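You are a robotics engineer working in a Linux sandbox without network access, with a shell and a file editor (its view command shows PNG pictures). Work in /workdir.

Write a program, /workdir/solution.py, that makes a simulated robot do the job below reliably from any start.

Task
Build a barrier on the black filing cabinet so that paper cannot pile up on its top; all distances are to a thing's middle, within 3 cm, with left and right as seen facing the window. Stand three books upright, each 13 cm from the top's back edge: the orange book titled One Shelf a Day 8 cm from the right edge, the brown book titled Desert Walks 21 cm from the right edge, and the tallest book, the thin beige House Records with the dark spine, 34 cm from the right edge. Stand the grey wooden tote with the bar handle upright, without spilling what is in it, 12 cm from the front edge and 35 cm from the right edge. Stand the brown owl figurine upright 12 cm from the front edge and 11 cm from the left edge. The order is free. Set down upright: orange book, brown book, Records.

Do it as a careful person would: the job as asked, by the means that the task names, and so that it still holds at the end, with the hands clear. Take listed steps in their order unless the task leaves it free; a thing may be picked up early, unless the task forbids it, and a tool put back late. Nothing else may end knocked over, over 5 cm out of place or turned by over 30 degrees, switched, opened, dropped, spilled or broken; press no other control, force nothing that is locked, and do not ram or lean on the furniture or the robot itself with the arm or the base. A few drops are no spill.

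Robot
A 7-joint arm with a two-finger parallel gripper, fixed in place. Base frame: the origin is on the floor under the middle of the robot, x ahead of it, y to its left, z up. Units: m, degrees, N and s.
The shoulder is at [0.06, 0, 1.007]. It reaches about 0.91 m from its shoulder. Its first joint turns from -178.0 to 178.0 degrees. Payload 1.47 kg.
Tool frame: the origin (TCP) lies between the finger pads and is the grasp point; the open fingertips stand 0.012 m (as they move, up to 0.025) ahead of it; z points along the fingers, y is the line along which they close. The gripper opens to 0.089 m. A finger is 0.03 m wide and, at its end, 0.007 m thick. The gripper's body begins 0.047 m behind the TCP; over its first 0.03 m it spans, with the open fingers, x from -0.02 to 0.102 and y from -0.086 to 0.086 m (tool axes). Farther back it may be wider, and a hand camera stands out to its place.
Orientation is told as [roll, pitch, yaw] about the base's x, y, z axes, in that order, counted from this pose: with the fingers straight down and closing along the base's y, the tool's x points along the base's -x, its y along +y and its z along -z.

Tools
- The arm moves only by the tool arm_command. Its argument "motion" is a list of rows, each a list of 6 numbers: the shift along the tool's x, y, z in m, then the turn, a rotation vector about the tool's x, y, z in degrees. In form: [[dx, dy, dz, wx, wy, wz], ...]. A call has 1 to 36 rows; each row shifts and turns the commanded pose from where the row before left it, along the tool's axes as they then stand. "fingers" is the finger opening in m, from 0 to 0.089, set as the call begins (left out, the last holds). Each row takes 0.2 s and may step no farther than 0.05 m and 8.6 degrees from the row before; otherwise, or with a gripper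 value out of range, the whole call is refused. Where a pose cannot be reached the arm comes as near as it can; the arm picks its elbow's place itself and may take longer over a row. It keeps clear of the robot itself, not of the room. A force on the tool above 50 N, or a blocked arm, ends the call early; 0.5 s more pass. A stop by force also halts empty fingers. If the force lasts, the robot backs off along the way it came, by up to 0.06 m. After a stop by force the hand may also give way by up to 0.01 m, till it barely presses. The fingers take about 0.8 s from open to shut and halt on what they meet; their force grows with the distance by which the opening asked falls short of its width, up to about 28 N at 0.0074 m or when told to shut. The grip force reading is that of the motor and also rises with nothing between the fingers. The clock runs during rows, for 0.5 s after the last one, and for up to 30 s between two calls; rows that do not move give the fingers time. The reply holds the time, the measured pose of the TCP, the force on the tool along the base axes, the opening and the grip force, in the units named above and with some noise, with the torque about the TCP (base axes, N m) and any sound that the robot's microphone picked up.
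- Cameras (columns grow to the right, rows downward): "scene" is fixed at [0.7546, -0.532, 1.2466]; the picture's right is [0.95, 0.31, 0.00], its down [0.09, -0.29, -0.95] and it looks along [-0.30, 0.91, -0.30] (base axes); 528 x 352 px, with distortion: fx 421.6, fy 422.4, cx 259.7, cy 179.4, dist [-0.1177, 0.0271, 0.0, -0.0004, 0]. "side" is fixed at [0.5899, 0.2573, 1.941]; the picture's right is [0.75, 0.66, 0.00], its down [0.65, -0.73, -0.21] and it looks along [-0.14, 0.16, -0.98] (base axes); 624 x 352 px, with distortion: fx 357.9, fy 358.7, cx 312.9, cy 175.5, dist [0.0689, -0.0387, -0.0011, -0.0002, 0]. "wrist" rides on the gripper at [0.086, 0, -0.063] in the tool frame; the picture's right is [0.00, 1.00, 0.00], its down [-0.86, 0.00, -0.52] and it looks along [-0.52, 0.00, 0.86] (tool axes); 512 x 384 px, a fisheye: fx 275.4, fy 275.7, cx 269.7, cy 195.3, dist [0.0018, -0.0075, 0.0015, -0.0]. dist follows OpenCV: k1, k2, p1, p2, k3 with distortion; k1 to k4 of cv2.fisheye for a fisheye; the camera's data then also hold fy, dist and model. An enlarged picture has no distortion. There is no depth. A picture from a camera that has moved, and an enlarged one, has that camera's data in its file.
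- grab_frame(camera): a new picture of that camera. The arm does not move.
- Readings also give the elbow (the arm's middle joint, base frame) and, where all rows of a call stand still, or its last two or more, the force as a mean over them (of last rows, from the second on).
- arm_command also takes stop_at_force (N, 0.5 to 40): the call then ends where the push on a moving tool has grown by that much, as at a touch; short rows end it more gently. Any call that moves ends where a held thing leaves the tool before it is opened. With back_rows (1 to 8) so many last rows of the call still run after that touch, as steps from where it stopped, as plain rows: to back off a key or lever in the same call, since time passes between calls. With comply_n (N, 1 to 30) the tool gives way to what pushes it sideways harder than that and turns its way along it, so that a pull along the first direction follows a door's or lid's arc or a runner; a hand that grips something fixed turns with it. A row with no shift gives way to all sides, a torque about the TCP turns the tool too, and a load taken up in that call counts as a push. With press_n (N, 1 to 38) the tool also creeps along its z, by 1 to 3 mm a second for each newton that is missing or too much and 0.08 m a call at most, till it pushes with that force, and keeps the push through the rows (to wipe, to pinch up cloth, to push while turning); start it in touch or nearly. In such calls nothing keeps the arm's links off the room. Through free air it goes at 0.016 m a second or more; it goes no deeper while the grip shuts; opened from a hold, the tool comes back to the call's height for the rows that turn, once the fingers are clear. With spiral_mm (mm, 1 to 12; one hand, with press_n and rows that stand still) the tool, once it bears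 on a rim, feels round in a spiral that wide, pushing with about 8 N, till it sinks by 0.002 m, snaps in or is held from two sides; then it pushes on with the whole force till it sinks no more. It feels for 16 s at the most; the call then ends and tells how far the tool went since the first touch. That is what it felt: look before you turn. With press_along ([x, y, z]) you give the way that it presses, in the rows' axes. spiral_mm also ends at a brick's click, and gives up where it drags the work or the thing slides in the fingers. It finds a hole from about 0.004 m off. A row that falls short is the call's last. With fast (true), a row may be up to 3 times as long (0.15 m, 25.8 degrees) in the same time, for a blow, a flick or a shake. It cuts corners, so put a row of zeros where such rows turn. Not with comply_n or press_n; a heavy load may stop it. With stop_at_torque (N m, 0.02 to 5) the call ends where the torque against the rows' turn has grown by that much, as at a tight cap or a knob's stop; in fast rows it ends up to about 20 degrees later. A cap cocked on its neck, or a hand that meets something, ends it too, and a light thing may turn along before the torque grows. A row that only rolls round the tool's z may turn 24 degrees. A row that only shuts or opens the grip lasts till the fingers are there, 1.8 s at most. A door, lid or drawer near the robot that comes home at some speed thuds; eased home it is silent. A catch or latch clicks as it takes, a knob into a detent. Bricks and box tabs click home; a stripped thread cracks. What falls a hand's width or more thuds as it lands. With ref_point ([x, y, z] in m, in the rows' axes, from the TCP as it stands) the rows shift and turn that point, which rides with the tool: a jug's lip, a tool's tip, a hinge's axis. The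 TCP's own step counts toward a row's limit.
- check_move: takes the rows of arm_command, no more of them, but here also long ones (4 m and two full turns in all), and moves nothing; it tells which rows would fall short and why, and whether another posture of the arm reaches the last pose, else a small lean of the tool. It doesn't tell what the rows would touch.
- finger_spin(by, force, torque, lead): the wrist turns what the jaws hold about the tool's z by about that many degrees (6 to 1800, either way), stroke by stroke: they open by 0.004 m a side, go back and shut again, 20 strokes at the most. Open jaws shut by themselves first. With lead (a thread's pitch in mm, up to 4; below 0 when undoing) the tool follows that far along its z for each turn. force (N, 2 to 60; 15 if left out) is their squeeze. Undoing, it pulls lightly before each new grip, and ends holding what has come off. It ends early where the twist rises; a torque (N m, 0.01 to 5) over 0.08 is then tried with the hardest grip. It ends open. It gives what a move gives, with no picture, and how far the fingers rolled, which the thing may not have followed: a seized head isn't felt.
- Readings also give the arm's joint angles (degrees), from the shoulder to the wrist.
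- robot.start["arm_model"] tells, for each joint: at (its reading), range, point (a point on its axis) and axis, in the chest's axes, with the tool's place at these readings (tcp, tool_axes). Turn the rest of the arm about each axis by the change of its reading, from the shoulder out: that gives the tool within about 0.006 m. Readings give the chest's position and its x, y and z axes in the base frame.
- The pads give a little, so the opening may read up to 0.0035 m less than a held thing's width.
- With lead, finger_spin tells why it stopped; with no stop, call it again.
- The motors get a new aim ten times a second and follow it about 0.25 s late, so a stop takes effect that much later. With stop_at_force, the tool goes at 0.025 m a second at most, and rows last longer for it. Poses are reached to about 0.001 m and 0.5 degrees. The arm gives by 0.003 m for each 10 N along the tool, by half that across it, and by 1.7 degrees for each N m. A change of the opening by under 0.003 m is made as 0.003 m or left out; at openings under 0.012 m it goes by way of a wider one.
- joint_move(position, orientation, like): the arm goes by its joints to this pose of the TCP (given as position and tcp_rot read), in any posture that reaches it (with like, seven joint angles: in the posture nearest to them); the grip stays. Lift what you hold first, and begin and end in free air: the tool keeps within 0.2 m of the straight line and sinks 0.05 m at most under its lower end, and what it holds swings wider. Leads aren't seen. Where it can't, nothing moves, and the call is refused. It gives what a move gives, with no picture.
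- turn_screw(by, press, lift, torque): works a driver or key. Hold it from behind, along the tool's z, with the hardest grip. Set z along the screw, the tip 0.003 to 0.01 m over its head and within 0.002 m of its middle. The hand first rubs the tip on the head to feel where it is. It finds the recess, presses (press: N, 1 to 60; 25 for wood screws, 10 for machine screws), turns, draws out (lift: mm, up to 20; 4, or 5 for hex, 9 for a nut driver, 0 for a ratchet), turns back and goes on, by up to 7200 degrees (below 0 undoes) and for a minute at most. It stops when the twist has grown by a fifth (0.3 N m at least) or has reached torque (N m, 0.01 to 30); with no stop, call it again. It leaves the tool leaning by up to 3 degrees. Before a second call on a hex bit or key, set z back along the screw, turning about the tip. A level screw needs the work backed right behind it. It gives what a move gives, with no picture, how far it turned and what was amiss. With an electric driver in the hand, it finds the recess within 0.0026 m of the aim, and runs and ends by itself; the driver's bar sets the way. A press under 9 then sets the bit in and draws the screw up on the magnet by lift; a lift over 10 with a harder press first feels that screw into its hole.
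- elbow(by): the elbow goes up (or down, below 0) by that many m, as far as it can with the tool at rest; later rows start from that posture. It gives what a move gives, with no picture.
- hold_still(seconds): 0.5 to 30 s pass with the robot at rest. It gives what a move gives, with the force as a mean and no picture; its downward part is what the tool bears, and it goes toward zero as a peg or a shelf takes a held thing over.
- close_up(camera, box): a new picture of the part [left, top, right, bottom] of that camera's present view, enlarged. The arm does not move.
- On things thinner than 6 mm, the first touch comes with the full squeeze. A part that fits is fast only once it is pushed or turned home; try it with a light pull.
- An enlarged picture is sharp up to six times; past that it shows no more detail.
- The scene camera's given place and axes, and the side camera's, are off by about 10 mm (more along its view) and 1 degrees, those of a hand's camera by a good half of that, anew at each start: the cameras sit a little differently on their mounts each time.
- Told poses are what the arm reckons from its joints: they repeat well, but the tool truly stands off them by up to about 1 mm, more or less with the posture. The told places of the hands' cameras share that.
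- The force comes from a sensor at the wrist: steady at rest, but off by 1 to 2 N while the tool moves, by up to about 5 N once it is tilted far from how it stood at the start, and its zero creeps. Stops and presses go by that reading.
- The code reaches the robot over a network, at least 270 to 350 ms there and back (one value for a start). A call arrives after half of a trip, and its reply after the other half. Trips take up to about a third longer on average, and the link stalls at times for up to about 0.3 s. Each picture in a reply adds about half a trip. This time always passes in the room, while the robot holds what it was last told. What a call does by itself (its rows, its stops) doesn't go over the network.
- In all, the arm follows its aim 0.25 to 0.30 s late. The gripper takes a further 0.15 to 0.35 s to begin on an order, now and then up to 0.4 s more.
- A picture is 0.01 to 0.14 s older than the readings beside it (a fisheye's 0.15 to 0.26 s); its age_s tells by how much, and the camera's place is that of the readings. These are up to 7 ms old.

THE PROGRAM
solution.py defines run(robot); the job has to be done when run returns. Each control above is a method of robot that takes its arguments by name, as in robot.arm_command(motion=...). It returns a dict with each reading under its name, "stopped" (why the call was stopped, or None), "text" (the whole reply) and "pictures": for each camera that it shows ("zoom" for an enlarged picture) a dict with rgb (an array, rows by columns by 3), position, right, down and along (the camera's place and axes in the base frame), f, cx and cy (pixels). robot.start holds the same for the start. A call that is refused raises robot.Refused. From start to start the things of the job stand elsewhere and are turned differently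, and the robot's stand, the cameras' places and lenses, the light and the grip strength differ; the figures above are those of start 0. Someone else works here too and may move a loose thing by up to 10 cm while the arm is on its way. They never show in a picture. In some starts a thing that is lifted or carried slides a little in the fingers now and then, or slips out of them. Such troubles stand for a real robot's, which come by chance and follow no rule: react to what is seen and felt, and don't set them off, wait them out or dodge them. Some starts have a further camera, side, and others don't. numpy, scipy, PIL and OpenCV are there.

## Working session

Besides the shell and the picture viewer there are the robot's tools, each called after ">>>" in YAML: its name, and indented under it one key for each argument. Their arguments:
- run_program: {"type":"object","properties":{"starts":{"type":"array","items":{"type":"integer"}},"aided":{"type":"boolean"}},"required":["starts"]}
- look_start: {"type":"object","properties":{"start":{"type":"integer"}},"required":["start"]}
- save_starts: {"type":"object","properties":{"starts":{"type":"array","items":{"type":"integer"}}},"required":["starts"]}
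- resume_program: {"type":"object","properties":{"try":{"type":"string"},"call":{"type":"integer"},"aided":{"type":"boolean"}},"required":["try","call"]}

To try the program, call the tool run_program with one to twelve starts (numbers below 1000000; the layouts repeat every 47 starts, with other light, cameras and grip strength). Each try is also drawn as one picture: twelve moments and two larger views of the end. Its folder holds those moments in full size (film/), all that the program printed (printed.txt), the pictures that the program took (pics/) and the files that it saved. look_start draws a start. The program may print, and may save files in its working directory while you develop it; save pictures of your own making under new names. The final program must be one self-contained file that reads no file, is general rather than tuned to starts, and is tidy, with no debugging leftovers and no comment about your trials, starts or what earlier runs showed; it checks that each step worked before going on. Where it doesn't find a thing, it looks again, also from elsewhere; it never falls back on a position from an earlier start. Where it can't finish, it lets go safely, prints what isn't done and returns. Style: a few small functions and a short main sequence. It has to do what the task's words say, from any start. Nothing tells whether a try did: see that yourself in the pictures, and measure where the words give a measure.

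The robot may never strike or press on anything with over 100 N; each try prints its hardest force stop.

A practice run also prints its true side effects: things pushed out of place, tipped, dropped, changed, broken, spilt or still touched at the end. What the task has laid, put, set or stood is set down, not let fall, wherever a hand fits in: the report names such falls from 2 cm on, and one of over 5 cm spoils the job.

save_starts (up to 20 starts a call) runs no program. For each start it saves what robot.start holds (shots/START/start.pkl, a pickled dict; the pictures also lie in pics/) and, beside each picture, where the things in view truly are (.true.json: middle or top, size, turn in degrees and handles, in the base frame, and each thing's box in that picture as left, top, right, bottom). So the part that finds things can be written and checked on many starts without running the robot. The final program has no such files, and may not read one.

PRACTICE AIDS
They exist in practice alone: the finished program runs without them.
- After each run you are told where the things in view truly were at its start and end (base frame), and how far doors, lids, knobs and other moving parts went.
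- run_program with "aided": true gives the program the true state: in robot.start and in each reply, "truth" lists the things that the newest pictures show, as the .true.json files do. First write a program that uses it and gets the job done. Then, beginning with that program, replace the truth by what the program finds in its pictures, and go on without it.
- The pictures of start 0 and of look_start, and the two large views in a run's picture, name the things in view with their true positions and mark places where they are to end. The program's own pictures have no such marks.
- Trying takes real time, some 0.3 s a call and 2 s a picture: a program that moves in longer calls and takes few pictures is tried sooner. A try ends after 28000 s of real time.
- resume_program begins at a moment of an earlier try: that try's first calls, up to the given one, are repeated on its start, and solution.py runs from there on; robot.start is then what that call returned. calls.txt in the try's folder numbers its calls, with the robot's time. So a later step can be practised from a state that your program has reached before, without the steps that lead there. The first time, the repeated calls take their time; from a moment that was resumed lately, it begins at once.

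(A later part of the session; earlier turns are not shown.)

```bash
cd /workdir; cat > summ.py <<'E'
import json,glob,pickle,numpy as np,os
for s in sorted(int(x) for x in os.listdir('shots')):
    if not os.path.exists(f'shots/{s}/start.pkl'): continue
    d=pickle.load(open(f'shots/{s}/start.pkl','rb'))
    th={}
    for f in glob.glob(f'shots/{s}/pics/*.true.json'):
        for t in json.load(open(f))['things']:
            th[(t['name'],tuple(t.get('size',[])))]=t
    top=[t for t in th.values() if t['name'].startswith('filing cabinet top')]
    print('==',s,list(d['pictures']),d['position'],d['tcp_rot'],'chest',d['chest position'],[ (t['top'],t['size'],t['yaw']) for t in top])
    if not top: continue
    top=top[0]; a=np.radians(top['yaw']); R=np.array([[np.cos(a),np.sin(a)],[-np.sin(a),np.cos(a)]])
    print('   robot in top frame',(R@(np.array([.06,0])-top['top'][:2])).round(3))
    for k,t in sorted(th.items()):
        if 'centre' in t:
            print('   ',t['name'],t.get('size'),(R@(np.array(t['centre'][:2])-top['top'][:2])).round(3),round(t['centre'][2]-top['top'][2],3),round((t.get('yaw',0)-top['yaw']+180)%360-180),t.get('tilt'))
E
python3 summ.py
```

```text
== 0 ['scene', 'wrist', 'side'] [0.3873, 0.0554, 1.1386] [0.0, 0.1, 0.0] chest [-0.0001, -0.0001, 1.0071] [([0.449, 0.386, 0.78], [0.76, 0.48], -45.0)]
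   robot in top frame [-0.002 -0.548]
    hang tag None [-0.024 -0.146] 0.3 45 None
    hardback book [0.028, 0.165, 0.244] [-0.074  0.092] 0.122 0 0
    hardback book [0.034, 0.165, 0.248] [-0.041  0.089] 0.124 0 0
    owl figurine [0.06, 0.06, 0.102] [ 0.195 -0.14 ] 0.051 -145 0
    record book [0.021, 0.255, 0.305] [-0.233  0.103] 0.152 0 0
    wooden ball [0.094, 0.094, 0.094] [-0.098 -0.115] 0.057 30 18
    wooden tote [0.35, 0.155, 0.35] [-0.155 -0.128] 0.175 -8 0
== 1 ['scene', 'wrist', 'side'] [0.0829, 0.4106, 1.1781] [0.0, -0.1, 0.1] chest [0.0001, 0.0003, 1.0068] [([0.378, 0.386, 0.78], [0.76, 0.48], -45.0)]
   robot in top frame [ 0.048 -0.498]
    glass float ball [0.094, 0.094, 0.094] [-0.206 -0.1  ] 0.057 30 18
    hang tag None [-0.024 -0.146] 0.3 45 None
    hardback book [0.022, 0.16, 0.246] [-0.174  0.093] 0.123 0 0
    hardback book [0.028, 0.165, 0.244] [-0.073  0.093] 0.122 0 0
    hardback book [0.03, 0.165, 0.246] [-0.147  0.092] 0.123 0 0
    hardback book [0.034, 0.165, 0.248] [-0.041  0.089] 0.124 0 0
    owl figurine [0.06, 0.06, 0.102] [ 0.283 -0.198] 0.051 77 0
    record book [0.021, 0.255, 0.305] [-0.233  0.103] 0.152 0 0
    wooden ball [0.094, 0.094, 0.094] [-0.098 -0.115] 0.057 30 18
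    wooden tote [0.35, 0.155, 0.35] [-0.154 -0.127] 0.175 -8 0
== 2 ['scene', 'wrist', 'side'] [0.3363, 0.4148, 1.1317] [0.0, 0.0, 0.1] chest [0.0001, 0.0002, 1.0071] [([0.449, 0.386, 0.78], [0.76, 0.48], -45.0)]
   robot in top frame [-0.002 -0.548]
    glass float ball [0.094, 0.094, 0.094] [-0.206 -0.1  ] 0.057 30 18
    granite wedge [0.144, 0.234, 0.029] [-0.321  0.115] 0.014 0 0
    hang tag None [-0.024 -0.146] 0.3 45 None
    hardback book [0.022, 0.16, 0.246] [-0.175  0.093] 0.123 0 0
    hardback book [0.028, 0.165, 0.244] [-0.074  0.092] 0.122 0 0
    hardback book [0.03, 0.165, 0.246] [-0.147  0.092] 0.123 0 0
    hardback book [0.034, 0.165, 0.248] [-0.041  0.089] 0.124 0 0
    owl figurine [0.06, 0.06, 0.102] [ 0.198 -0.222] 0.051 74 0
    record book [0.021, 0.255, 0.305] [-0.233  0.103] 0.152 0 0
    wooden ball [0.094, 0.094, 0.094] [-0.098 -0.115] 0.057 30 18
    wooden tote [0.35, 0.155, 0.35] [-0.155 -0.128] 0.175 -8 0
== 3 ['scene', 'wrist', 'side'] [0.3028, 0.1036, 1.1576] [-0.1, 0.0, 0.4] chest [0.0, -0.0, 1.0072] [([0.378, 0.386, 0.78], [0.76, 0.48], -45.0)]
   robot in top frame [ 0.048 -0.498]
    hang tag None [-0.024 -0.146] 0.3 45 None
    hardback book [0.028, 0.165, 0.244] [-0.073  0.093] 0.122 0 0
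    hardback book [0.034, 0.165, 0.248] [-0.041  0.089] 0.124 0 0
    owl figurine [0.06, 0.06, 0.102] [ 0.35  -0.104] 0.051 -73 0
    record book [0.021, 0.255, 0.305] [-0.233  0.103] 0.152 0 0
    wooden ball [0.094, 0.094, 0.094] [-0.098 -0.115] 0.057 30 18
    wooden tote [0.35, 0.155, 0.35] [-0.154 -0.127] 0.175 -8 0
== 4 ['scene', 'wrist', 'side'] [0.3912, 0.0089, 1.1575] [0.0, 0.0, -0.1] chest [0.0, -0.0, 1.007] [([0.413, 0.421, 0.78], [0.76, 0.48], -45.0)]
   robot in top frame [ 0.048 -0.547]
    hang tag None [-0.023 -0.145] 0.3 45 None
    hardback book [0.028, 0.165, 0.244] [-0.073  0.093] 0.122 0 0
    hardback book [0.034, 0.165, 0.248] [-0.04  0.09] 0.124 0 0
    owl figurine [0.06, 0.06, 0.102] [ 0.291 -0.12 ] 0.051 -81 0
    record book [0.021, 0.255, 0.305] [-0.233  0.103] 0.152 0 0
    wooden tote [0.35, 0.155, 0.35] [-0.155 -0.127] 0.175 -8 0
== 6 ['scene', 'wrist', 'side'] [0.2842, 0.1475, 1.191] [-0.1, 0.0, 0.0] chest [0.0002, -0.0, 1.007] [([0.449, 0.386, 0.78], [0.76, 0.48], -45.0)]
   robot in top frame [-0.002 -0.548]
    hang tag None [-0.024 -0.146] 0.3 45 None
    hardback book [0.028, 0.165, 0.244] [-0.074  0.092] 0.122 0 0
    hardback book [0.034, 0.165, 0.248] [-0.041  0.089] 0.124 0 0
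    owl figurine [0.06, 0.06, 0.102] [ 0.247 -0.112] 0.051 66 0
    record book [0.021, 0.255, 0.305] [-0.233  0.103] 0.152 0 0
    wooden ball [0.094, 0.094, 0.094] [-0.098 -0.115] 0.057 30 18
    wooden tote [0.35, 0.155, 0.35] [-0.155 -0.128] 0.175 -8 0
== 7 ['scene', 'wrist', 'side'] [0.4413, 0.2878, 1.1193] [0.0, 0.0, 0.0] chest [0.0001, 0.0001, 1.007] [([0.449, 0.386, 0.78], [0.76, 0.48], -45.0)]
   robot in top frame [-0.002 -0.548]
    glass float ball [0.094, 0.094, 0.094] [-0.206 -0.1  ] 0.057 30 18
    hang tag None [-0.024 -0.146] 0.3 45 None
    hardback book [0.022, 0.16, 0.246] [-0.175  0.093] 0.123 0 0
    hardback book [0.028, 0.165, 0.244] [-0.074  0.092] 0.122 0 0
    hardback book [0.03, 0.165, 0.246] [-0.147  0.092] 0.123 0 0
    hardback book [0.034, 0.165, 0.248] [-0.041  0.089] 0.124 0 0
    owl figurine [0.06, 0.06, 0.102] [ 0.114 -0.177] 0.051 100 0
    record book [0.021, 0.255, 0.305] [-0.233  0.103] 0.152 0 0
    wooden ball [0.094, 0.094, 0.094] [-0.098 -0.115] 0.057 30 18
    wooden tote [0.35, 0.155, 0.35] [-0.155 -0.128] 0.175 -8 0
== 8 ['scene', 'wrist', 'side'] [0.3872, 0.0924, 1.1122] [0.0, 0.1, 0.0] chest [-0.0, 0.0001, 1.0071] [([0.378, 0.386, 0.78], [0.76, 0.48], -45.0)]
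   robot in top frame [ 0.048 -0.498]
    hang tag None [-0.024 -0.146] 0.3 45 None
    hardback book [0.028, 0.165, 0.244] [-0.073  0.093] 0.122 0 0
    hardback book [0.034, 0.165, 0.248] [-0.041  0.089] 0.124 0 0
    owl figurine [0.06, 0.06, 0.102] [ 0.177 -0.133] 0.051 -27 0
    record book [0.021, 0.255, 0.305] [-0.233  0.103] 0.152 0 0
    wooden ball [0.094, 0.094, 0.094] [-0.098 -0.115] 0.057 30 18
    wooden tote [0.35, 0.155, 0.35] [-0.154 -0.127] 0.175 -8 0
== 9 ['scene', 'wrist', 'side'] [0.3587, 0.293, 1.1305] [0.1, 0.0, 0.0] chest [0.0, -0.0, 1.0071] [([0.378, 0.456, 0.78], [0.76, 0.48], -45.0)]
   robot in top frame [ 0.098 -0.547]
    glass float ball [0.094, 0.094, 0.094] [-0.206 -0.098] 0.057 30 18
    hang tag None [-0.024 -0.146] 0.3 45 None
    hardback book [0.022, 0.16, 0.246] [-0.174  0.093] 0.123 0 0
    hardback book [0.028, 0.165, 0.244] [-0.073  0.093] 0.122 0 0
    hardback book [0.03, 0.165, 0.246] [-0.147  0.093] 0.123 0 0
    hardback book [0.034, 0.165, 0.248] [-0.042  0.09 ] 0.124 0 0
    owl figurine [0.06, 0.06, 0.102] [ 0.124 -0.136] 0.051 163 0
    record book [0.021, 0.255, 0.305] [-0.233  0.103] 0.152 0 0
    wooden ball [0.094, 0.094, 0.094] [-0.098 -0.114] 0.057 30 18
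    wooden tote [0.35, 0.155, 0.35] [-0.155 -0.127] 0.175 -8 0
== 10 ['scene', 'wrist', 'side'] [0.0786, 0.3687, 1.0903] [0.0, 0.0, 0.0] chest [0.0002, -0.0001, 1.0071] [([0.378, 0.456, 0.78], [0.76, 0.48], -45.0)]
   robot in top frame [ 0.098 -0.547]
    glass float ball [0.094, 0.094, 0.094] [-0.206 -0.099] 0.057 30 18
    hang tag None [-0.025 -0.145] 0.3 45 None
    hardback book [0.022, 0.16, 0.246] [-0.174  0.093] 0.123 0 0
    hardback book [0.028, 0.165, 0.244] [-0.074  0.093] 0.122 0 0
    hardback book [0.03, 0.165, 0.246] [-0.148  0.093] 0.123 0 0
    hardback book [0.034, 0.165, 0.248] [-0.042  0.09 ] 0.124 0 0
    owl figurine [0.06, 0.06, 0.102] [ 0.222 -0.181] 0.051 -131 0
    record book [0.021, 0.255, 0.305] [-0.233  0.103] 0.152 0 0
    wooden ball [0.094, 0.094, 0.094] [-0.098 -0.114] 0.057 30 18
    wooden tote [0.35, 0.155, 0.35] [-0.155 -0.127] 0.175 -8 0
== 11 ['scene', 'wrist', 'side'] [0.4165, 0.0399, 1.1151] [-0.1, 0.0, 0.3] chest [-0.0001, 0.0001, 1.0071] [([0.413, 0.492, 0.78], [0.76, 0.48], -45.0)]
   robot in top frame [ 0.098 -0.598]
    hang tag None [-0.023 -0.145] 0.3 45 None
    hardback book [0.028, 0.165, 0.244] [-0.073  0.093] 0.122 0 0
    hardback book [0.034, 0.165, 0.248] [-0.04  0.09] 0.124 0 0
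    owl figurine [0.06, 0.06, 0.102] [ 0.186 -0.128] 0.051 -32 0
    record book [0.021, 0.255, 0.305] [-0.233  0.103] 0.152 0 0
    wooden tote [0.35, 0.155, 0.35] [-0.154 -0.127] 0.175 -8 0
== 12 ['scene', 'wrist', 'side'] [0.0655, 0.3854, 1.0933] [0.0, -0.1, -0.1] chest [-0.0001, 0.0, 1.0069] [([0.484, 0.421, 0.78], [0.76, 0.48], -45.0)]
   robot in top frame [-0.002 -0.598]
    glass float ball [0.094, 0.094, 0.094] [-0.206 -0.099] 0.057 30 18
    hang tag None [-0.024 -0.146] 0.3 45 None
    hardback book [0.028, 0.165, 0.244] [-0.073  0.093] 0.122 0 0
    hardback book [0.034, 0.165, 0.248] [-0.041  0.089] 0.124 0 0
    owl figurine [0.06, 0.06, 0.102] [ 0.346 -0.175] 0.051 -161 0
    record book [0.021, 0.255, 0.305] [-0.233  0.103] 0.152 0 0
    wooden ball [0.094, 0.094, 0.094] [-0.098 -0.114] 0.057 30 18
    wooden tote [0.35, 0.155, 0.35] [-0.155 -0.127] 0.175 -8 0
== 13 ['scene', 'wrist', 'side'] [0.3911, -0.0263, 1.1027] [0.0, 0.0, 0.1] chest [-0.0001, -0.0001, 1.0069] [([0.449, 0.386, 0.78], [0.76, 0.48], -45.0)]
   robot in top frame [-0.002 -0.548]
    hang tag None [-0.024 -0.146] 0.3 45 None
    hardback book [0.028, 0.165, 0.244] [-0.074  0.092] 0.122 0 0
    hardback book [0.034, 0.165, 0.248] [-0.041  0.089] 0.124 0 0
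    owl figurine [0.06, 0.06, 0.102] [ 0.365 -0.035] 0.051 150 0
    record book [0.021, 0.255, 0.305] [-0.233  0.103] 0.152 0 0
    wooden tote [0.35, 0.155, 0.35] [-0.155 -0.128] 0.175 -8 0
== 14 ['scene', 'wrist', 'side'] [0.4229, 0.1821, 1.111] [0.1, 0.0, 0.1] chest [0.0001, -0.0002, 1.007] [([0.449, 0.456, 0.78], [0.76, 0.48], -45.0)]
   robot in top frame [ 0.047 -0.598]
    hang tag None [-0.024 -0.146] 0.3 45 None
    hardback book [0.028, 0.165, 0.244] [-0.074  0.092] 0.122 0 0
    hardback book [0.034, 0.165, 0.248] [-0.042  0.09 ] 0.124 0 0
    owl figurine [0.06, 0.06, 0.102] [ 0.137 -0.17 ] 0.051 -10 0
    record book [0.021, 0.255, 0.305] [-0.233  0.103] 0.152 0 0
    wooden ball [0.094, 0.094, 0.094] [-0.098 -0.114] 0.057 30 18
    wooden tote [0.35, 0.155, 0.35] [-0.155 -0.127] 0.175 -8 0
== 15 ['scene', 'wrist', 'side'] [0.3895, 0.0355, 1.1711] [0.0, 0.0, 0.1] chest [-0.0, 0.0001, 1.007] [([0.413, 0.421, 0.78], [0.76, 0.48], -45.0)]
   robot in top frame [ 0.048 -0.547]
    hang tag None [-0.023 -0.145] 0.3 45 None
    hardback book [0.028, 0.165, 0.244] [-0.073  0.093] 0.122 0 0
    hardback book [0.034, 0.165, 0.248] [-0.04  0.09] 0.124 0 0
    owl figurine [0.06, 0.06, 0.102] [ 0.136 -0.145] 0.051 23 0
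    record book [0.021, 0.255, 0.305] [-0.233  0.103] 0.152 0 0
    wooden tote [0.35, 0.155, 0.35] [-0.155 -0.127] 0.175 -8 0
== 16 ['scene', 'wrist', 'side'] [0.4623, 0.2191, 1.1114] [0.0, 0.0, 0.1] chest [0.0, 0.0001, 1.0069] [([0.378, 0.386, 0.78], [0.76, 0.48], -45.0)]
   robot in top frame [ 0.048 -0.498]
    hang tag None [-0.024 -0.146] 0.3 45 None
    hardback book [0.022, 0.16, 0.246] [-0.174  0.093] 0.123 0 0
    hardback book [0.028, 0.165, 0.244] [-0.073  0.093] 0.122 0 0
    hardback book [0.03, 0.165, 0.246] [-0.147  0.092] 0.123 0 0
    hardback book [0.034, 0.165, 0.248] [-0.041  0.089] 0.124 0 0
    owl figurine [0.06, 0.06, 0.102] [ 0.313 -0.221] 0.051 -150 0
    record book [0.021, 0.255, 0.305] [-0.233  0.103] 0.152 0 0
    wooden ball [0.094, 0.094, 0.094] [-0.098 -0.115] 0.057 30 18
    wooden tote [0.35, 0.155, 0.35] [-0.154 -0.127] 0.175 -8 0
== 18 ['scene', 'wrist', 'side'] [0.3646, 0.0802, 1.1881] [0.1, -0.1, -0.1] chest [-0.0001, 0.0, 1.007] [([0.378, 0.385, 0.78], [0.76, 0.48], -45.0)]
   robot in top frame [ 0.047 -0.497]
    hang tag None [-0.025 -0.145] 0.3 45 None
    hardback book [0.028, 0.165, 0.244] [-0.074  0.093] 0.122 0 0
    hardback book [0.034, 0.165, 0.248] [-0.042  0.09 ] 0.124 0 0
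    owl figurine [0.06, 0.06, 0.102] [ 0.211 -0.17 ] 0.051 -152 0
    record book [0.021, 0.255, 0.305] [-0.233  0.103] 0.152 0 0
    wooden tote [0.35, 0.155, 0.35] [-0.155 -0.127] 0.175 -8 0
== 19 ['scene', 'wrist', 'side'] [0.4176, 0.101, 1.1652] [0.0, 0.0, -0.1] chest [-0.0002, -0.0, 1.0071] [([0.414, 0.421, 0.78], [0.76, 0.48], -45.0)]
   robot in top frame [ 0.047 -0.548]
    hang tag None [-0.024 -0.146] 0.3 45 None
    hardback book [0.028, 0.165, 0.244] [-0.074  0.092] 0.122 0 0
    hardback book [0.034, 0.165, 0.248] [-0.041  0.089] 0.124 0 0
    owl figurine [0.06, 0.06, 0.102] [ 0.144 -0.187] 0.051 -154 0
    record book [0.021, 0.255, 0.305] [-0.233  0.103] 0.152 0 0
    wooden tote [0.35, 0.155, 0.35] [-0.156 -0.127] 0.175 -8 0
== 20 ['scene', 'wrist', 'side'] [0.1034, 0.4504, 1.1442] [0.0, -0.1, -0.1] chest [0.0001, 0.0, 1.007] [([0.484, 0.421, 0.78], [0.76, 0.48], -45.0)]
   robot in top frame [-0.002 -0.598]
    glass float ball [0.094, 0.094, 0.094] [-0.206 -0.099] 0.057 30 18
    hang tag None [-0.024 -0.146] 0.3 45 None
    hardback book [0.022, 0.16, 0.246] [-0.174  0.093] 0.123 0 0
    hardback book [0.028, 0.165, 0.244] [-0.073  0.093] 0.122 0 0
    hardback book [0.03, 0.165, 0.246] [-0.146  0.093] 0.123 0 0
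    hardback book [0.034, 0.165, 0.248] [-0.041  0.089] 0.124 0 0
    owl figurine [0.06, 0.06, 0.102] [ 0.305 -0.168] 0.051 -131 0
    record book [0.021, 0.255, 0.305] [-0.233  0.103] 0.152 0 0
    wooden ball [0.094, 0.094, 0.094] [-0.098 -0.114] 0.057 30 18
    wooden tote [0.35, 0.155, 0.35] [-0.155 -0.127] 0.175 -8 0
== 21 ['scene', 'wrist', 'side'] [0.0471, 0.447, 1.1223] [0.0, 0.0, 0.0] chest [-0.0001, -0.0001, 1.0069] [([0.449, 0.385, 0.78], [0.76, 0.48], -45.0)]
   robot in top frame [-0.003 -0.547]
    glass float ball [0.094, 0.094, 0.094] [-0.206 -0.099] 0.057 30 18
    hang tag None [-0.025 -0.145] 0.3 45 None
    hardback book [0.022, 0.16, 0.246] [-0.174  0.093] 0.123 0 0
    hardback book [0.028, 0.165, 0.244] [-0.074  0.093] 0.122 0 0
    hardback book [0.03, 0.165, 0.246] [-0.148  0.093] 0.123 0 0
    hardback book [0.034, 0.165, 0.248] [-0.042  0.09 ] 0.124 0 0
    owl figurine [0.06, 0.06, 0.102] [ 0.212 -0.221] 0.051 155 0
    record book [0.021, 0.255, 0.305] [-0.233  0.103] 0.152 0 0
    wooden ball [0.094, 0.094, 0.094] [-0.098 -0.114] 0.057 30 18
    wooden tote [0.35, 0.155, 0.35] [-0.155 -0.127] 0.175 -8 0
== 22 ['scene', 'wrist', 'side'] [0.3677, 0.3873, 1.1074] [0.0, 0.1, 0.0] chest [0.0002, -0.0001, 1.007] [([0.413, 0.421, 0.78], [0.76, 0.48], -45.0)]
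   robot in top frame [ 0.048 -0.547]
    glass float ball [0.094, 0.094, 0.094] [-0.206 -0.098] 0.057 30 18
    hang tag None [-0.023 -0.145] 0.3 45 None
    hardback book [0.022, 0.16, 0.246] [-0.174  0.093] 0.123 0 0
    hardback book [0.028, 0.165, 0.244] [-0.073  0.093] 0.122 0 0
    hardback book [0.03, 0.165, 0.246] [-0.146  0.093] 0.123 0 0
    hardback book [0.034, 0.165, 0.248] [-0.04  0.09] 0.124 0 0
    owl figurine [0.06, 0.06, 0.102] [ 0.288 -0.154] 0.051 155 0
    record book [0.021, 0.255, 0.305] [-0.233  0.103] 0.152 0 0
    wooden ball [0.094, 0.094, 0.094] [-0.098 -0.114] 0.057 30 18
    wooden tote [0.35, 0.155, 0.35] [-0.155 -0.127] 0.175 -8 0
== 23 ['scene', 'wrist', 'side'] [0.086, 0.3817, 1.1147] [0.0, 0.0, 0.1] chest [0.0001, -0.0, 1.0071] [([0.343, 0.421, 0.78], [0.76, 0.48], -45.0)]
   robot in top frame [ 0.098 -0.498]
    glass float ball [0.094, 0.094, 0.094] [-0.206 -0.099] 0.057 30 18
    hang tag None [-0.024 -0.146] 0.3 45 None
    hardback book [0.022, 0.16, 0.246] [-0.175  0.093] 0.123 0 0
    hardback book [0.028, 0.165, 0.244] [-0.074  0.092] 0.122 0 0
    hardback book [0.03, 0.165, 0.246] [-0.147  0.092] 0.123 0 0
    hardback book [0.034, 0.165, 0.248] [-0.041  0.089] 0.124 0 0
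    owl figurine [0.06, 0.06, 0.102] [ 0.25  -0.154] 0.051 -109 0
    record book [0.021, 0.255, 0.305] [-0.233  0.103] 0.152 0 0
    wooden ball [0.094, 0.094, 0.094] [-0.098 -0.114] 0.057 30 18
    wooden tote [0.35, 0.155, 0.35] [-0.156 -0.127] 0.175 -8 0
== 24 ['scene', 'wrist', 'side'] [0.0281, 0.3904, 1.1882] [-0.1, -0.1, 0.1] chest [-0.0001, -0.0, 1.007] [([0.378, 0.456, 0.78], [0.76, 0.48], -45.0)]
   robot in top frame [ 0.098 -0.547]
    glass float ball [0.094, 0.094, 0.094] [-0.206 -0.098] 0.057 30 18
    hang tag None [-0.024 -0.146] 0.3 45 None
    hardback book [0.028, 0.165, 0.244] [-0.073  0.093] 0.122 0 0
    hardback book [0.034, 0.165, 0.248] [-0.042  0.09 ] 0.124 0 0
    owl figurine [0.06, 0.06, 0.102] [ 0.116 -0.129] 0.051 57 0
    record book [0.021, 0.255, 0.305] [-0.233  0.103] 0.152 0 0
    wooden ball [0.094, 0.094, 0.094] [-0.098 -0.114] 0.057 30 18
    wooden tote [0.35, 0.155, 0.35] [-0.155 -0.127] 0.175 -8 0
== 25 ['scene', 'wrist', 'side'] [0.2559, 0.3996, 1.1859] [0.1, 0.0, 0.0] chest [0.0, 0.0001, 1.007] [([0.413, 0.421, 0.78], [0.76, 0.48], -45.0)]
   robot in top frame [ 0.048 -0.547]
    glass float ball [0.094, 0.094, 0.094] [-0.206 -0.098] 0.057 30 18
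    hang tag None [-0.023 -0.145] 0.3 45 None
    hardback book [0.022, 0.16, 0.246] [-0.174  0.093] 0.123 0 0
    hardback book [0.028, 0.165, 0.244] [-0.073  0.093] 0.122 0 0
    hardback book [0.03, 0.165, 0.246] [-0.146  0.093] 0.123 0 0
    hardback book [0.034, 0.165, 0.248] [-0.04  0.09] 0.124 0 0
    owl figurine [0.06, 0.06, 0.102] [ 0.101 -0.216] 0.051 -112 0
    record book [0.021, 0.255, 0.305] [-0.233  0.103] 0.152 0 0
    wooden ball [0.094, 0.094, 0.094] [-0.098 -0.114] 0.057 30 18
    wooden tote [0.35, 0.155, 0.35] [-0.155 -0.127] 0.175 -8 0
== 26 ['scene', 'wrist', 'side'] [0.0376, 0.3879, 1.1649] [0.0, 0.0, 0.2] chest [-0.0002, -0.0, 1.0071] [([0.378, 0.386, 0.78], [0.76, 0.48], -45.0)]
   robot in top frame [ 0.048 -0.498]
    glass float ball [0.094, 0.094, 0.094] [-0.206 -0.1  ] 0.057 30 18
    hang tag None [-0.024 -0.146] 0.3 45 None
    hardback book [0.022, 0.16, 0.246] [-0.174  0.093] 0.123 0 0
    hardback book [0.028, 0.165, 0.244] [-0.073  0.093] 0.122 0 0
    hardback book [0.03, 0.165, 0.246] [-0.147  0.092] 0.123 0 0
    hardback book [0.034, 0.165, 0.248] [-0.041  0.089] 0.124 0 0
    owl figurine [0.06, 0.06, 0.102] [ 0.357 -0.149] 0.051 74 0
    record book [0.021, 0.255, 0.305] [-0.233  0.103] 0.152 0 0
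    wooden ball [0.094, 0.094, 0.094] [-0.098 -0.115] 0.057 30 18
    wooden tote [0.35, 0.155, 0.35] [-0.154 -0.127] 0.175 -8 0
== 27 ['scene', 'wrist', 'side'] [0.0107, 0.3757, 1.094] [0.0, 0.0, 0.0] chest [0.0001, 0.0001, 1.007] [([0.378, 0.386, 0.78], [0.76, 0.48], -45.0)]
   robot in top frame [ 0.048 -0.498]
    glass float ball [0.094, 0.094, 0.094] [-0.206 -0.1  ] 0.057 30 18
    hang tag None [-0.024 -0.146] 0.3 45 None
    hardback book [0.022, 0.16, 0.246] [-0.174  0.093] 0.123 0 0
    hardback book [0.028, 0.165, 0.244] [-0.073  0.093] 0.122 0 0
    hardback book [0.03, 0.165, 0.246] [-0.147  0.092] 0.123 0 0
    hardback book [0.034, 0.165, 0.248] [-0.041  0.089] 0.124 0 0
    owl figurine [0.06, 0.06, 0.102] [ 0.171 -0.091] 0.051 -90 0
    record book [0.021, 0.255, 0.305] [-0.233  0.103] 0.152 0 0
    wooden ball [0.094, 0.094, 0.094] [-0.098 -0.115] 0.057 30 18
    wooden tote [0.35, 0.155, 0.35] [-0.154 -0.127] 0.175 -8 0
== 28 ['scene', 'wrist', 'side'] [0.1809, 0.348, 1.1734] [0.0, 0.0, 0.0] chest [0.0, 0.0, 1.007] [([0.378, 0.456, 0.78], [0.76, 0.48], -45.0)]
   robot in top frame [ 0.098 -0.547]
    glass float ball [0.094, 0.094, 0.094] [-0.206 -0.099] 0.057 30 18
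    hang tag None [-0.025 -0.145] 0.3 45 None
    hardback book [0.022, 0.16, 0.246] [-0.174  0.093] 0.123 0 0
    hardback book [0.028, 0.165, 0.244] [-0.074  0.093] 0.122 0 0
    hardback book [0.03, 0.165, 0.246] [-0.148  0.093] 0.123 0 0
    hardback book [0.034, 0.165, 0.248] [-0.042  0.09 ] 0.124 0 0
    owl figurine [0.06, 0.06, 0.102] [ 0.084 -0.169] 0.051 77 0
    record book [0.021, 0.255, 0.305] [-0.233  0.103] 0.152 0 0
    wooden ball [0.094, 0.094, 0.094] [-0.098 -0.114] 0.057 30 18
    wooden tote [0.35, 0.155, 0.35] [-0.155 -0.127] 0.175 -8 0
== 29 ['scene', 'wrist', 'side'] [0.3608, 0.2434, 1.1714] [0.0, 0.0, 0.1] chest [0.0, 0.0002, 1.0068] [([0.378, 0.386, 0.78], [0.76, 0.48], -45.0)]
   robot in top frame [ 0.048 -0.498]
    glass float ball [0.094, 0.094, 0.094] [-0.206 -0.1  ] 0.057 30 18
    hang tag None [-0.024 -0.146] 0.3 45 None
    hardback book [0.022, 0.16, 0.246] [-0.174  0.093] 0.123 0 0
    hardback book [0.028, 0.165, 0.244] [-0.073  0.093] 0.122 0 0
    hardback book [0.03, 0.165, 0.246] [-0.147  0.092] 0.123 0 0
    hardback book [0.034, 0.165, 0.248] [-0.041  0.089] 0.124 0 0
    owl figurine [0.06, 0.06, 0.102] [ 0.29  -0.198] 0.051 76 0
    record book [0.021, 0.255, 0.305] [-0.233  0.103] 0.152 0 0
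    wooden ball [0.094, 0.094, 0.094] [-0.098 -0.115] 0.057 30 18
    wooden tote [0.35, 0.155, 0.35] [-0.154 -0.127] 0.175 -8 0
== 30 ['scene', 'wrist', 'side'] [0.4041, 0.0392, 1.151] [0.0, -0.1, -0.2] chest [0.0001, -0.0, 1.0068] [([0.413, 0.421, 0.78], [0.76, 0.48], -45.0)]
   robot in top frame [ 0.048 -0.547]
    hang tag None [-0.023 -0.145] 0.3 45 None
    hardback book [0.028, 0.165, 0.244] [-0.073  0.093] 0.122 0 0
    hardback book [0.034, 0.165, 0.248] [-0.04  0.09] 0.124 0 0
    owl figurine [0.06, 0.06, 0.102] [ 0.245 -0.119] 0.051 -136 0
    record book [0.021, 0.255, 0.305] [-0.233  0.103] 0.152 0 0
    wooden tote [0.35, 0.155, 0.35] [-0.155 -0.127] 0.175 -8 0
== 31 ['scene', 'wrist', 'side'] [0.2412, 0.2989, 1.1159] [0.0, 0.0, 0.0] chest [0.0001, 0.0001, 1.007] [([0.449, 0.456, 0.78], [0.76, 0.48], -45.0)]
   robot in top frame [ 0.047 -0.598]
    glass float ball [0.094, 0.094, 0.094] [-0.206 -0.099] 0.057 30 18
    hang tag None [-0.025 -0.145] 0.3 45 None
    hardback book [0.022, 0.16, 0.246] [-0.175  0.093] 0.123 0 0
    hardback book [0.028, 0.165, 0.244] [-0.074  0.093] 0.122 0 0
    hardback book [0.03, 0.165, 0.246] [-0.148  0.093] 0.123 0 0
    hardback book [0.034, 0.165, 0.248] [-0.042  0.09 ] 0.124 0 0
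    owl figurine [0.06, 0.06, 0.102] [ 0.316 -0.08 ] 0.051 28 0
    record book [0.021, 0.255, 0.305] [-0.233  0.103] 0.152 0 0
    wooden ball [0.094, 0.094, 0.094] [-0.098 -0.114] 0.057 30 18
    wooden tote [0.35, 0.155, 0.35] [-0.156 -0.127] 0.175 -8 0
== 32 ['scene', 'wrist', 'side'] [0.3241, 0.2592, 1.1858] [0.0, 0.0, 0.1] chest [0.0001, 0.0, 1.0069] [([0.413, 0.492, 0.78], [0.76, 0.48], -45.0)]
   robot in top frame [ 0.098 -0.598]
    hang tag None [-0.023 -0.145] 0.3 45 None
    hardback book [0.028, 0.165, 0.244] [-0.073  0.093] 0.122 0 0
    hardback book [0.034, 0.165, 0.248] [-0.04  0.09] 0.124 0 0
    owl figurine [0.06, 0.06, 0.102] [ 0.136 -0.135] 0.051 -177 0
    record book [0.021, 0.255, 0.305] [-0.233  0.103] 0.152 0 0
    wooden ball [0.094, 0.094, 0.094] [-0.098 -0.115] 0.057 30 18
    wooden tote [0.35, 0.155, 0.35] [-0.154 -0.127] 0.175 -8 0
== 33 ['scene', 'wrist', 'side'] [0.4059, 0.0596, 1.1472] [-0.1, 0.0, 0.0] chest [-0.0001, 0.0, 1.007] [([0.449, 0.456, 0.78], [0.76, 0.48], -45.0)]
   robot in top frame [ 0.047 -0.598]
    hang tag None [-0.025 -0.145] 0.3 45 None
    hardback book [0.028, 0.165, 0.244] [-0.074  0.093] 0.122 0 0
    hardback book [0.034, 0.165, 0.248] [-0.042  0.09 ] 0.124 0 0
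    owl figurine [0.06, 0.06, 0.102] [ 0.333 -0.042] 0.051 40 0
    record book [0.021, 0.255, 0.305] [-0.233  0.103] 0.152 0 0
    wooden tote [0.35, 0.155, 0.35] [-0.156 -0.127] 0.175 -8 0
== 34 ['scene', 'wrist', 'side'] [0.214, 0.3282, 1.1101] [0.1, 0.0, 0.1] chest [0.0, -0.0001, 1.0069] [([0.449, 0.386, 0.78], [0.76, 0.48], -45.0)]
   robot in top frame [-0.002 -0.548]
    glass float ball [0.094, 0.094, 0.094] [-0.206 -0.1  ] 0.057 30 18
    hang tag None [-0.024 -0.146] 0.3 45 None
    hardback book [0.022, 0.16, 0.246] [-0.175  0.093] 0.123 0 0
    hardback book [0.028, 0.165, 0.244] [-0.074  0.092] 0.122 0 0
    hardback book [0.03, 0.165, 0.246] [-0.147  0.092] 0.123 0 0
    hardback book [0.034, 0.165, 0.248] [-0.041  0.089] 0.124 0 0
    owl figurine [0.06, 0.06, 0.102] [ 0.313 -0.2  ] 0.051 131 0
    record book [0.021, 0.255, 0.305] [-0.233  0.103] 0.152 0 0
    wooden ball [0.094, 0.094, 0.094] [-0.098 -0.115] 0.057 30 18
    wooden tote [0.35, 0.155, 0.35] [-0.155 -0.128] 0.175 -8 0
== 35 ['scene', 'wrist', 'side'] [0.3936, 0.2433, 1.1626] [0.0, 0.0, 0.1] chest [0.0001, -0.0001, 1.007] [([0.449, 0.456, 0.78], [0.76, 0.48], -45.0)]
   robot in top frame [ 0.047 -0.598]
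    hang tag None [-0.024 -0.146] 0.3 45 None
    hardback book [0.028, 0.165, 0.244] [-0.074  0.092] 0.122 0 0
    hardback book [0.034, 0.165, 0.248] [-0.042  0.09 ] 0.124 0 0
    owl figurine [0.06, 0.06, 0.102] [ 0.278 -0.155] 0.051 -68 0
    record book [0.021, 0.255, 0.305] [-0.233  0.103] 0.152 0 0
    wooden ball [0.094, 0.094, 0.094] [-0.098 -0.114] 0.057 30 18
    wooden tote [0.35, 0.155, 0.35] [-0.155 -0.127] 0.175 -8 0
== 36 ['scene', 'wrist', 'side'] [0.0056, 0.3612, 1.1922] [0.0, 0.1, 0.0] chest [-0.0001, 0.0, 1.007] [([0.378, 0.385, 0.78], [0.76, 0.48], -45.0)]
   robot in top frame [ 0.047 -0.497]
    glass float ball [0.094, 0.094, 0.094] [-0.206 -0.098] 0.057 30 18
    hang tag None [-0.025 -0.145] 0.3 45 None
    hardback book [0.028, 0.165, 0.244] [-0.074  0.093] 0.122 0 0
    hardback book [0.034, 0.165, 0.248] [-0.042  0.09 ] 0.124 0 0
    owl figurine [0.06, 0.06, 0.102] [ 0.15  -0.136] 0.051 67 0
    record book [0.021, 0.255, 0.305] [-0.233  0.103] 0.152 0 0
    wooden ball [0.094, 0.094, 0.094] [-0.098 -0.114] 0.057 30 18
    wooden tote [0.35, 0.155, 0.35] [-0.155 -0.127] 0.175 -8 0
== 37 ['scene', 'wrist', 'side'] [0.1478, 0.4198, 1.1582] [0.0, 0.0, 0.0] chest [-0.0, -0.0001, 1.0071] [([0.378, 0.456, 0.78], [0.76, 0.48], -45.0)]
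   robot in top frame [ 0.098 -0.547]
    glass float ball [0.094, 0.094, 0.094] [-0.206 -0.099] 0.057 30 18
    hang tag None [-0.025 -0.145] 0.3 45 None
    hardback book [0.022, 0.16, 0.246] [-0.174  0.093] 0.123 0 0
    hardback book [0.028, 0.165, 0.244] [-0.074  0.093] 0.122 0 0
    hardback book [0.03, 0.165, 0.246] [-0.148  0.093] 0.123 0 0
    hardback book [0.034, 0.165, 0.248] [-0.042  0.09 ] 0.124 0 0
    owl figurine [0.06, 0.06, 0.102] [ 0.216 -0.03 ] 0.051 177 0
    record book [0.021, 0.255, 0.305] [-0.233  0.103] 0.152 0 0
    wooden ball [0.094, 0.094, 0.094] [-0.098 -0.114] 0.057 30 18
    wooden tote [0.35, 0.155, 0.35] [-0.155 -0.127] 0.175 -8 0
== 38 ['scene', 'wrist', 'side'] [0.194, 0.4372, 1.1674] [0.0, 0.0, 0.0] chest [0.0001, 0.0001, 1.007] [([0.484, 0.421, 0.78], [0.76, 0.48], -45.0)]
   robot in top frame [-0.002 -0.598]
    glass float ball [0.094, 0.094, 0.094] [-0.206 -0.099] 0.057 30 18
    hang tag None [-0.024 -0.146] 0.3 45 None
    hardback book [0.022, 0.16, 0.246] [-0.174  0.093] 0.123 0 0
    hardback book [0.028, 0.165, 0.244] [-0.073  0.093] 0.122 0 0
    hardback book [0.03, 0.165, 0.246] [-0.146  0.093] 0.123 0 0
    hardback book [0.034, 0.165, 0.248] [-0.041  0.089] 0.124 0 0
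    owl figurine [0.06, 0.06, 0.102] [ 0.248 -0.026] 0.051 137 0
    record book [0.021, 0.255, 0.305] [-0.233  0.103] 0.152 0 0
    wooden ball [0.094, 0.094, 0.094] [-0.098 -0.114] 0.057 30 18
    wooden tote [0.35, 0.155, 0.35] [-0.155 -0.127] 0.175 -8 0
== 39 ['scene', 'wrist', 'side'] [0.0953, 0.3555, 1.1756] [0.0, 0.3, 0.0] chest [-0.0, -0.0, 1.0071] [([0.378, 0.385, 0.78], [0.76, 0.48], -45.0)]
   robot in top frame [ 0.047 -0.497]
    glass float ball [0.094, 0.094, 0.094] [-0.206 -0.098] 0.057 30 18
    hang tag None [-0.025 -0.145] 0.3 45 None
    hardback book [0.022, 0.16, 0.246] [-0.174  0.093] 0.123 0 0
    hardback book [0.028, 0.165, 0.244] [-0.074  0.093] 0.122 0 0
    hardback book [0.03, 0.165, 0.246] [-0.147  0.093] 0.123 0 0
    hardback book [0.034, 0.165, 0.248] [-0.042  0.09 ] 0.124 0 0
    owl figurine [0.06, 0.06, 0.102] [ 0.14  -0.195] 0.051 -155 0
    record book [0.021, 0.255, 0.305] [-0.233  0.103] 0.152 0 0
    wooden ball [0.094, 0.094, 0.094] [-0.098 -0.114] 0.057 30 18
    wooden tote [0.35, 0.155, 0.35] [-0.155 -0.127] 0.175 -8 0
```

```bash
cd /workdir; mkdir -p v; cat > mont.py <<'E'
import sys,cv2,numpy as np
def mont(files,out,cols,w=None,scale=1):
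    ims=[cv2.imread(f) if isinstance(f,str) else f for f in files]
    ims=[i for i in ims if i is not None]
    if scale!=1: ims=[cv2.resize(i,None,fx=scale,fy=scale,interpolation=cv2.INTER_CUBIC if scale>1 else cv2.INTER_AREA) for i in ims]
    H=max(i.shape[0] for i in ims);W=max(i.shape[1] for i in ims)
    rows=(len(ims)+cols-1)//cols
    M=np.zeros((rows*H,cols*W,3),np.uint8)
    for k,i in enumerate(ims):
        M[k//cols*H:k//cols*H+i.shape[0],k%cols*W:k%cols*W+i.shape[1]]=i
    cv2.imwrite(out,M)
if __name__=='__main__':
    mont(sys.argv[4:],sys.argv[1],int(sys.argv[2]),scale=float(sys.argv[3]))
E
python3 mont.py v/a.png 3 1 shots/{0,1,2,3,4,6,7,8,9}/pics/000_scene.png; python3 mont.py v/b.png 3 1 shots/{0,1,2,3,4,6,7,8,9}/pics/000_side.png; python3 mont.py v/c.png 3 1 shots/{0,1,2,3,4,6,7,8,9}/pics/000_wrist.png
```

```text
(no output)
```

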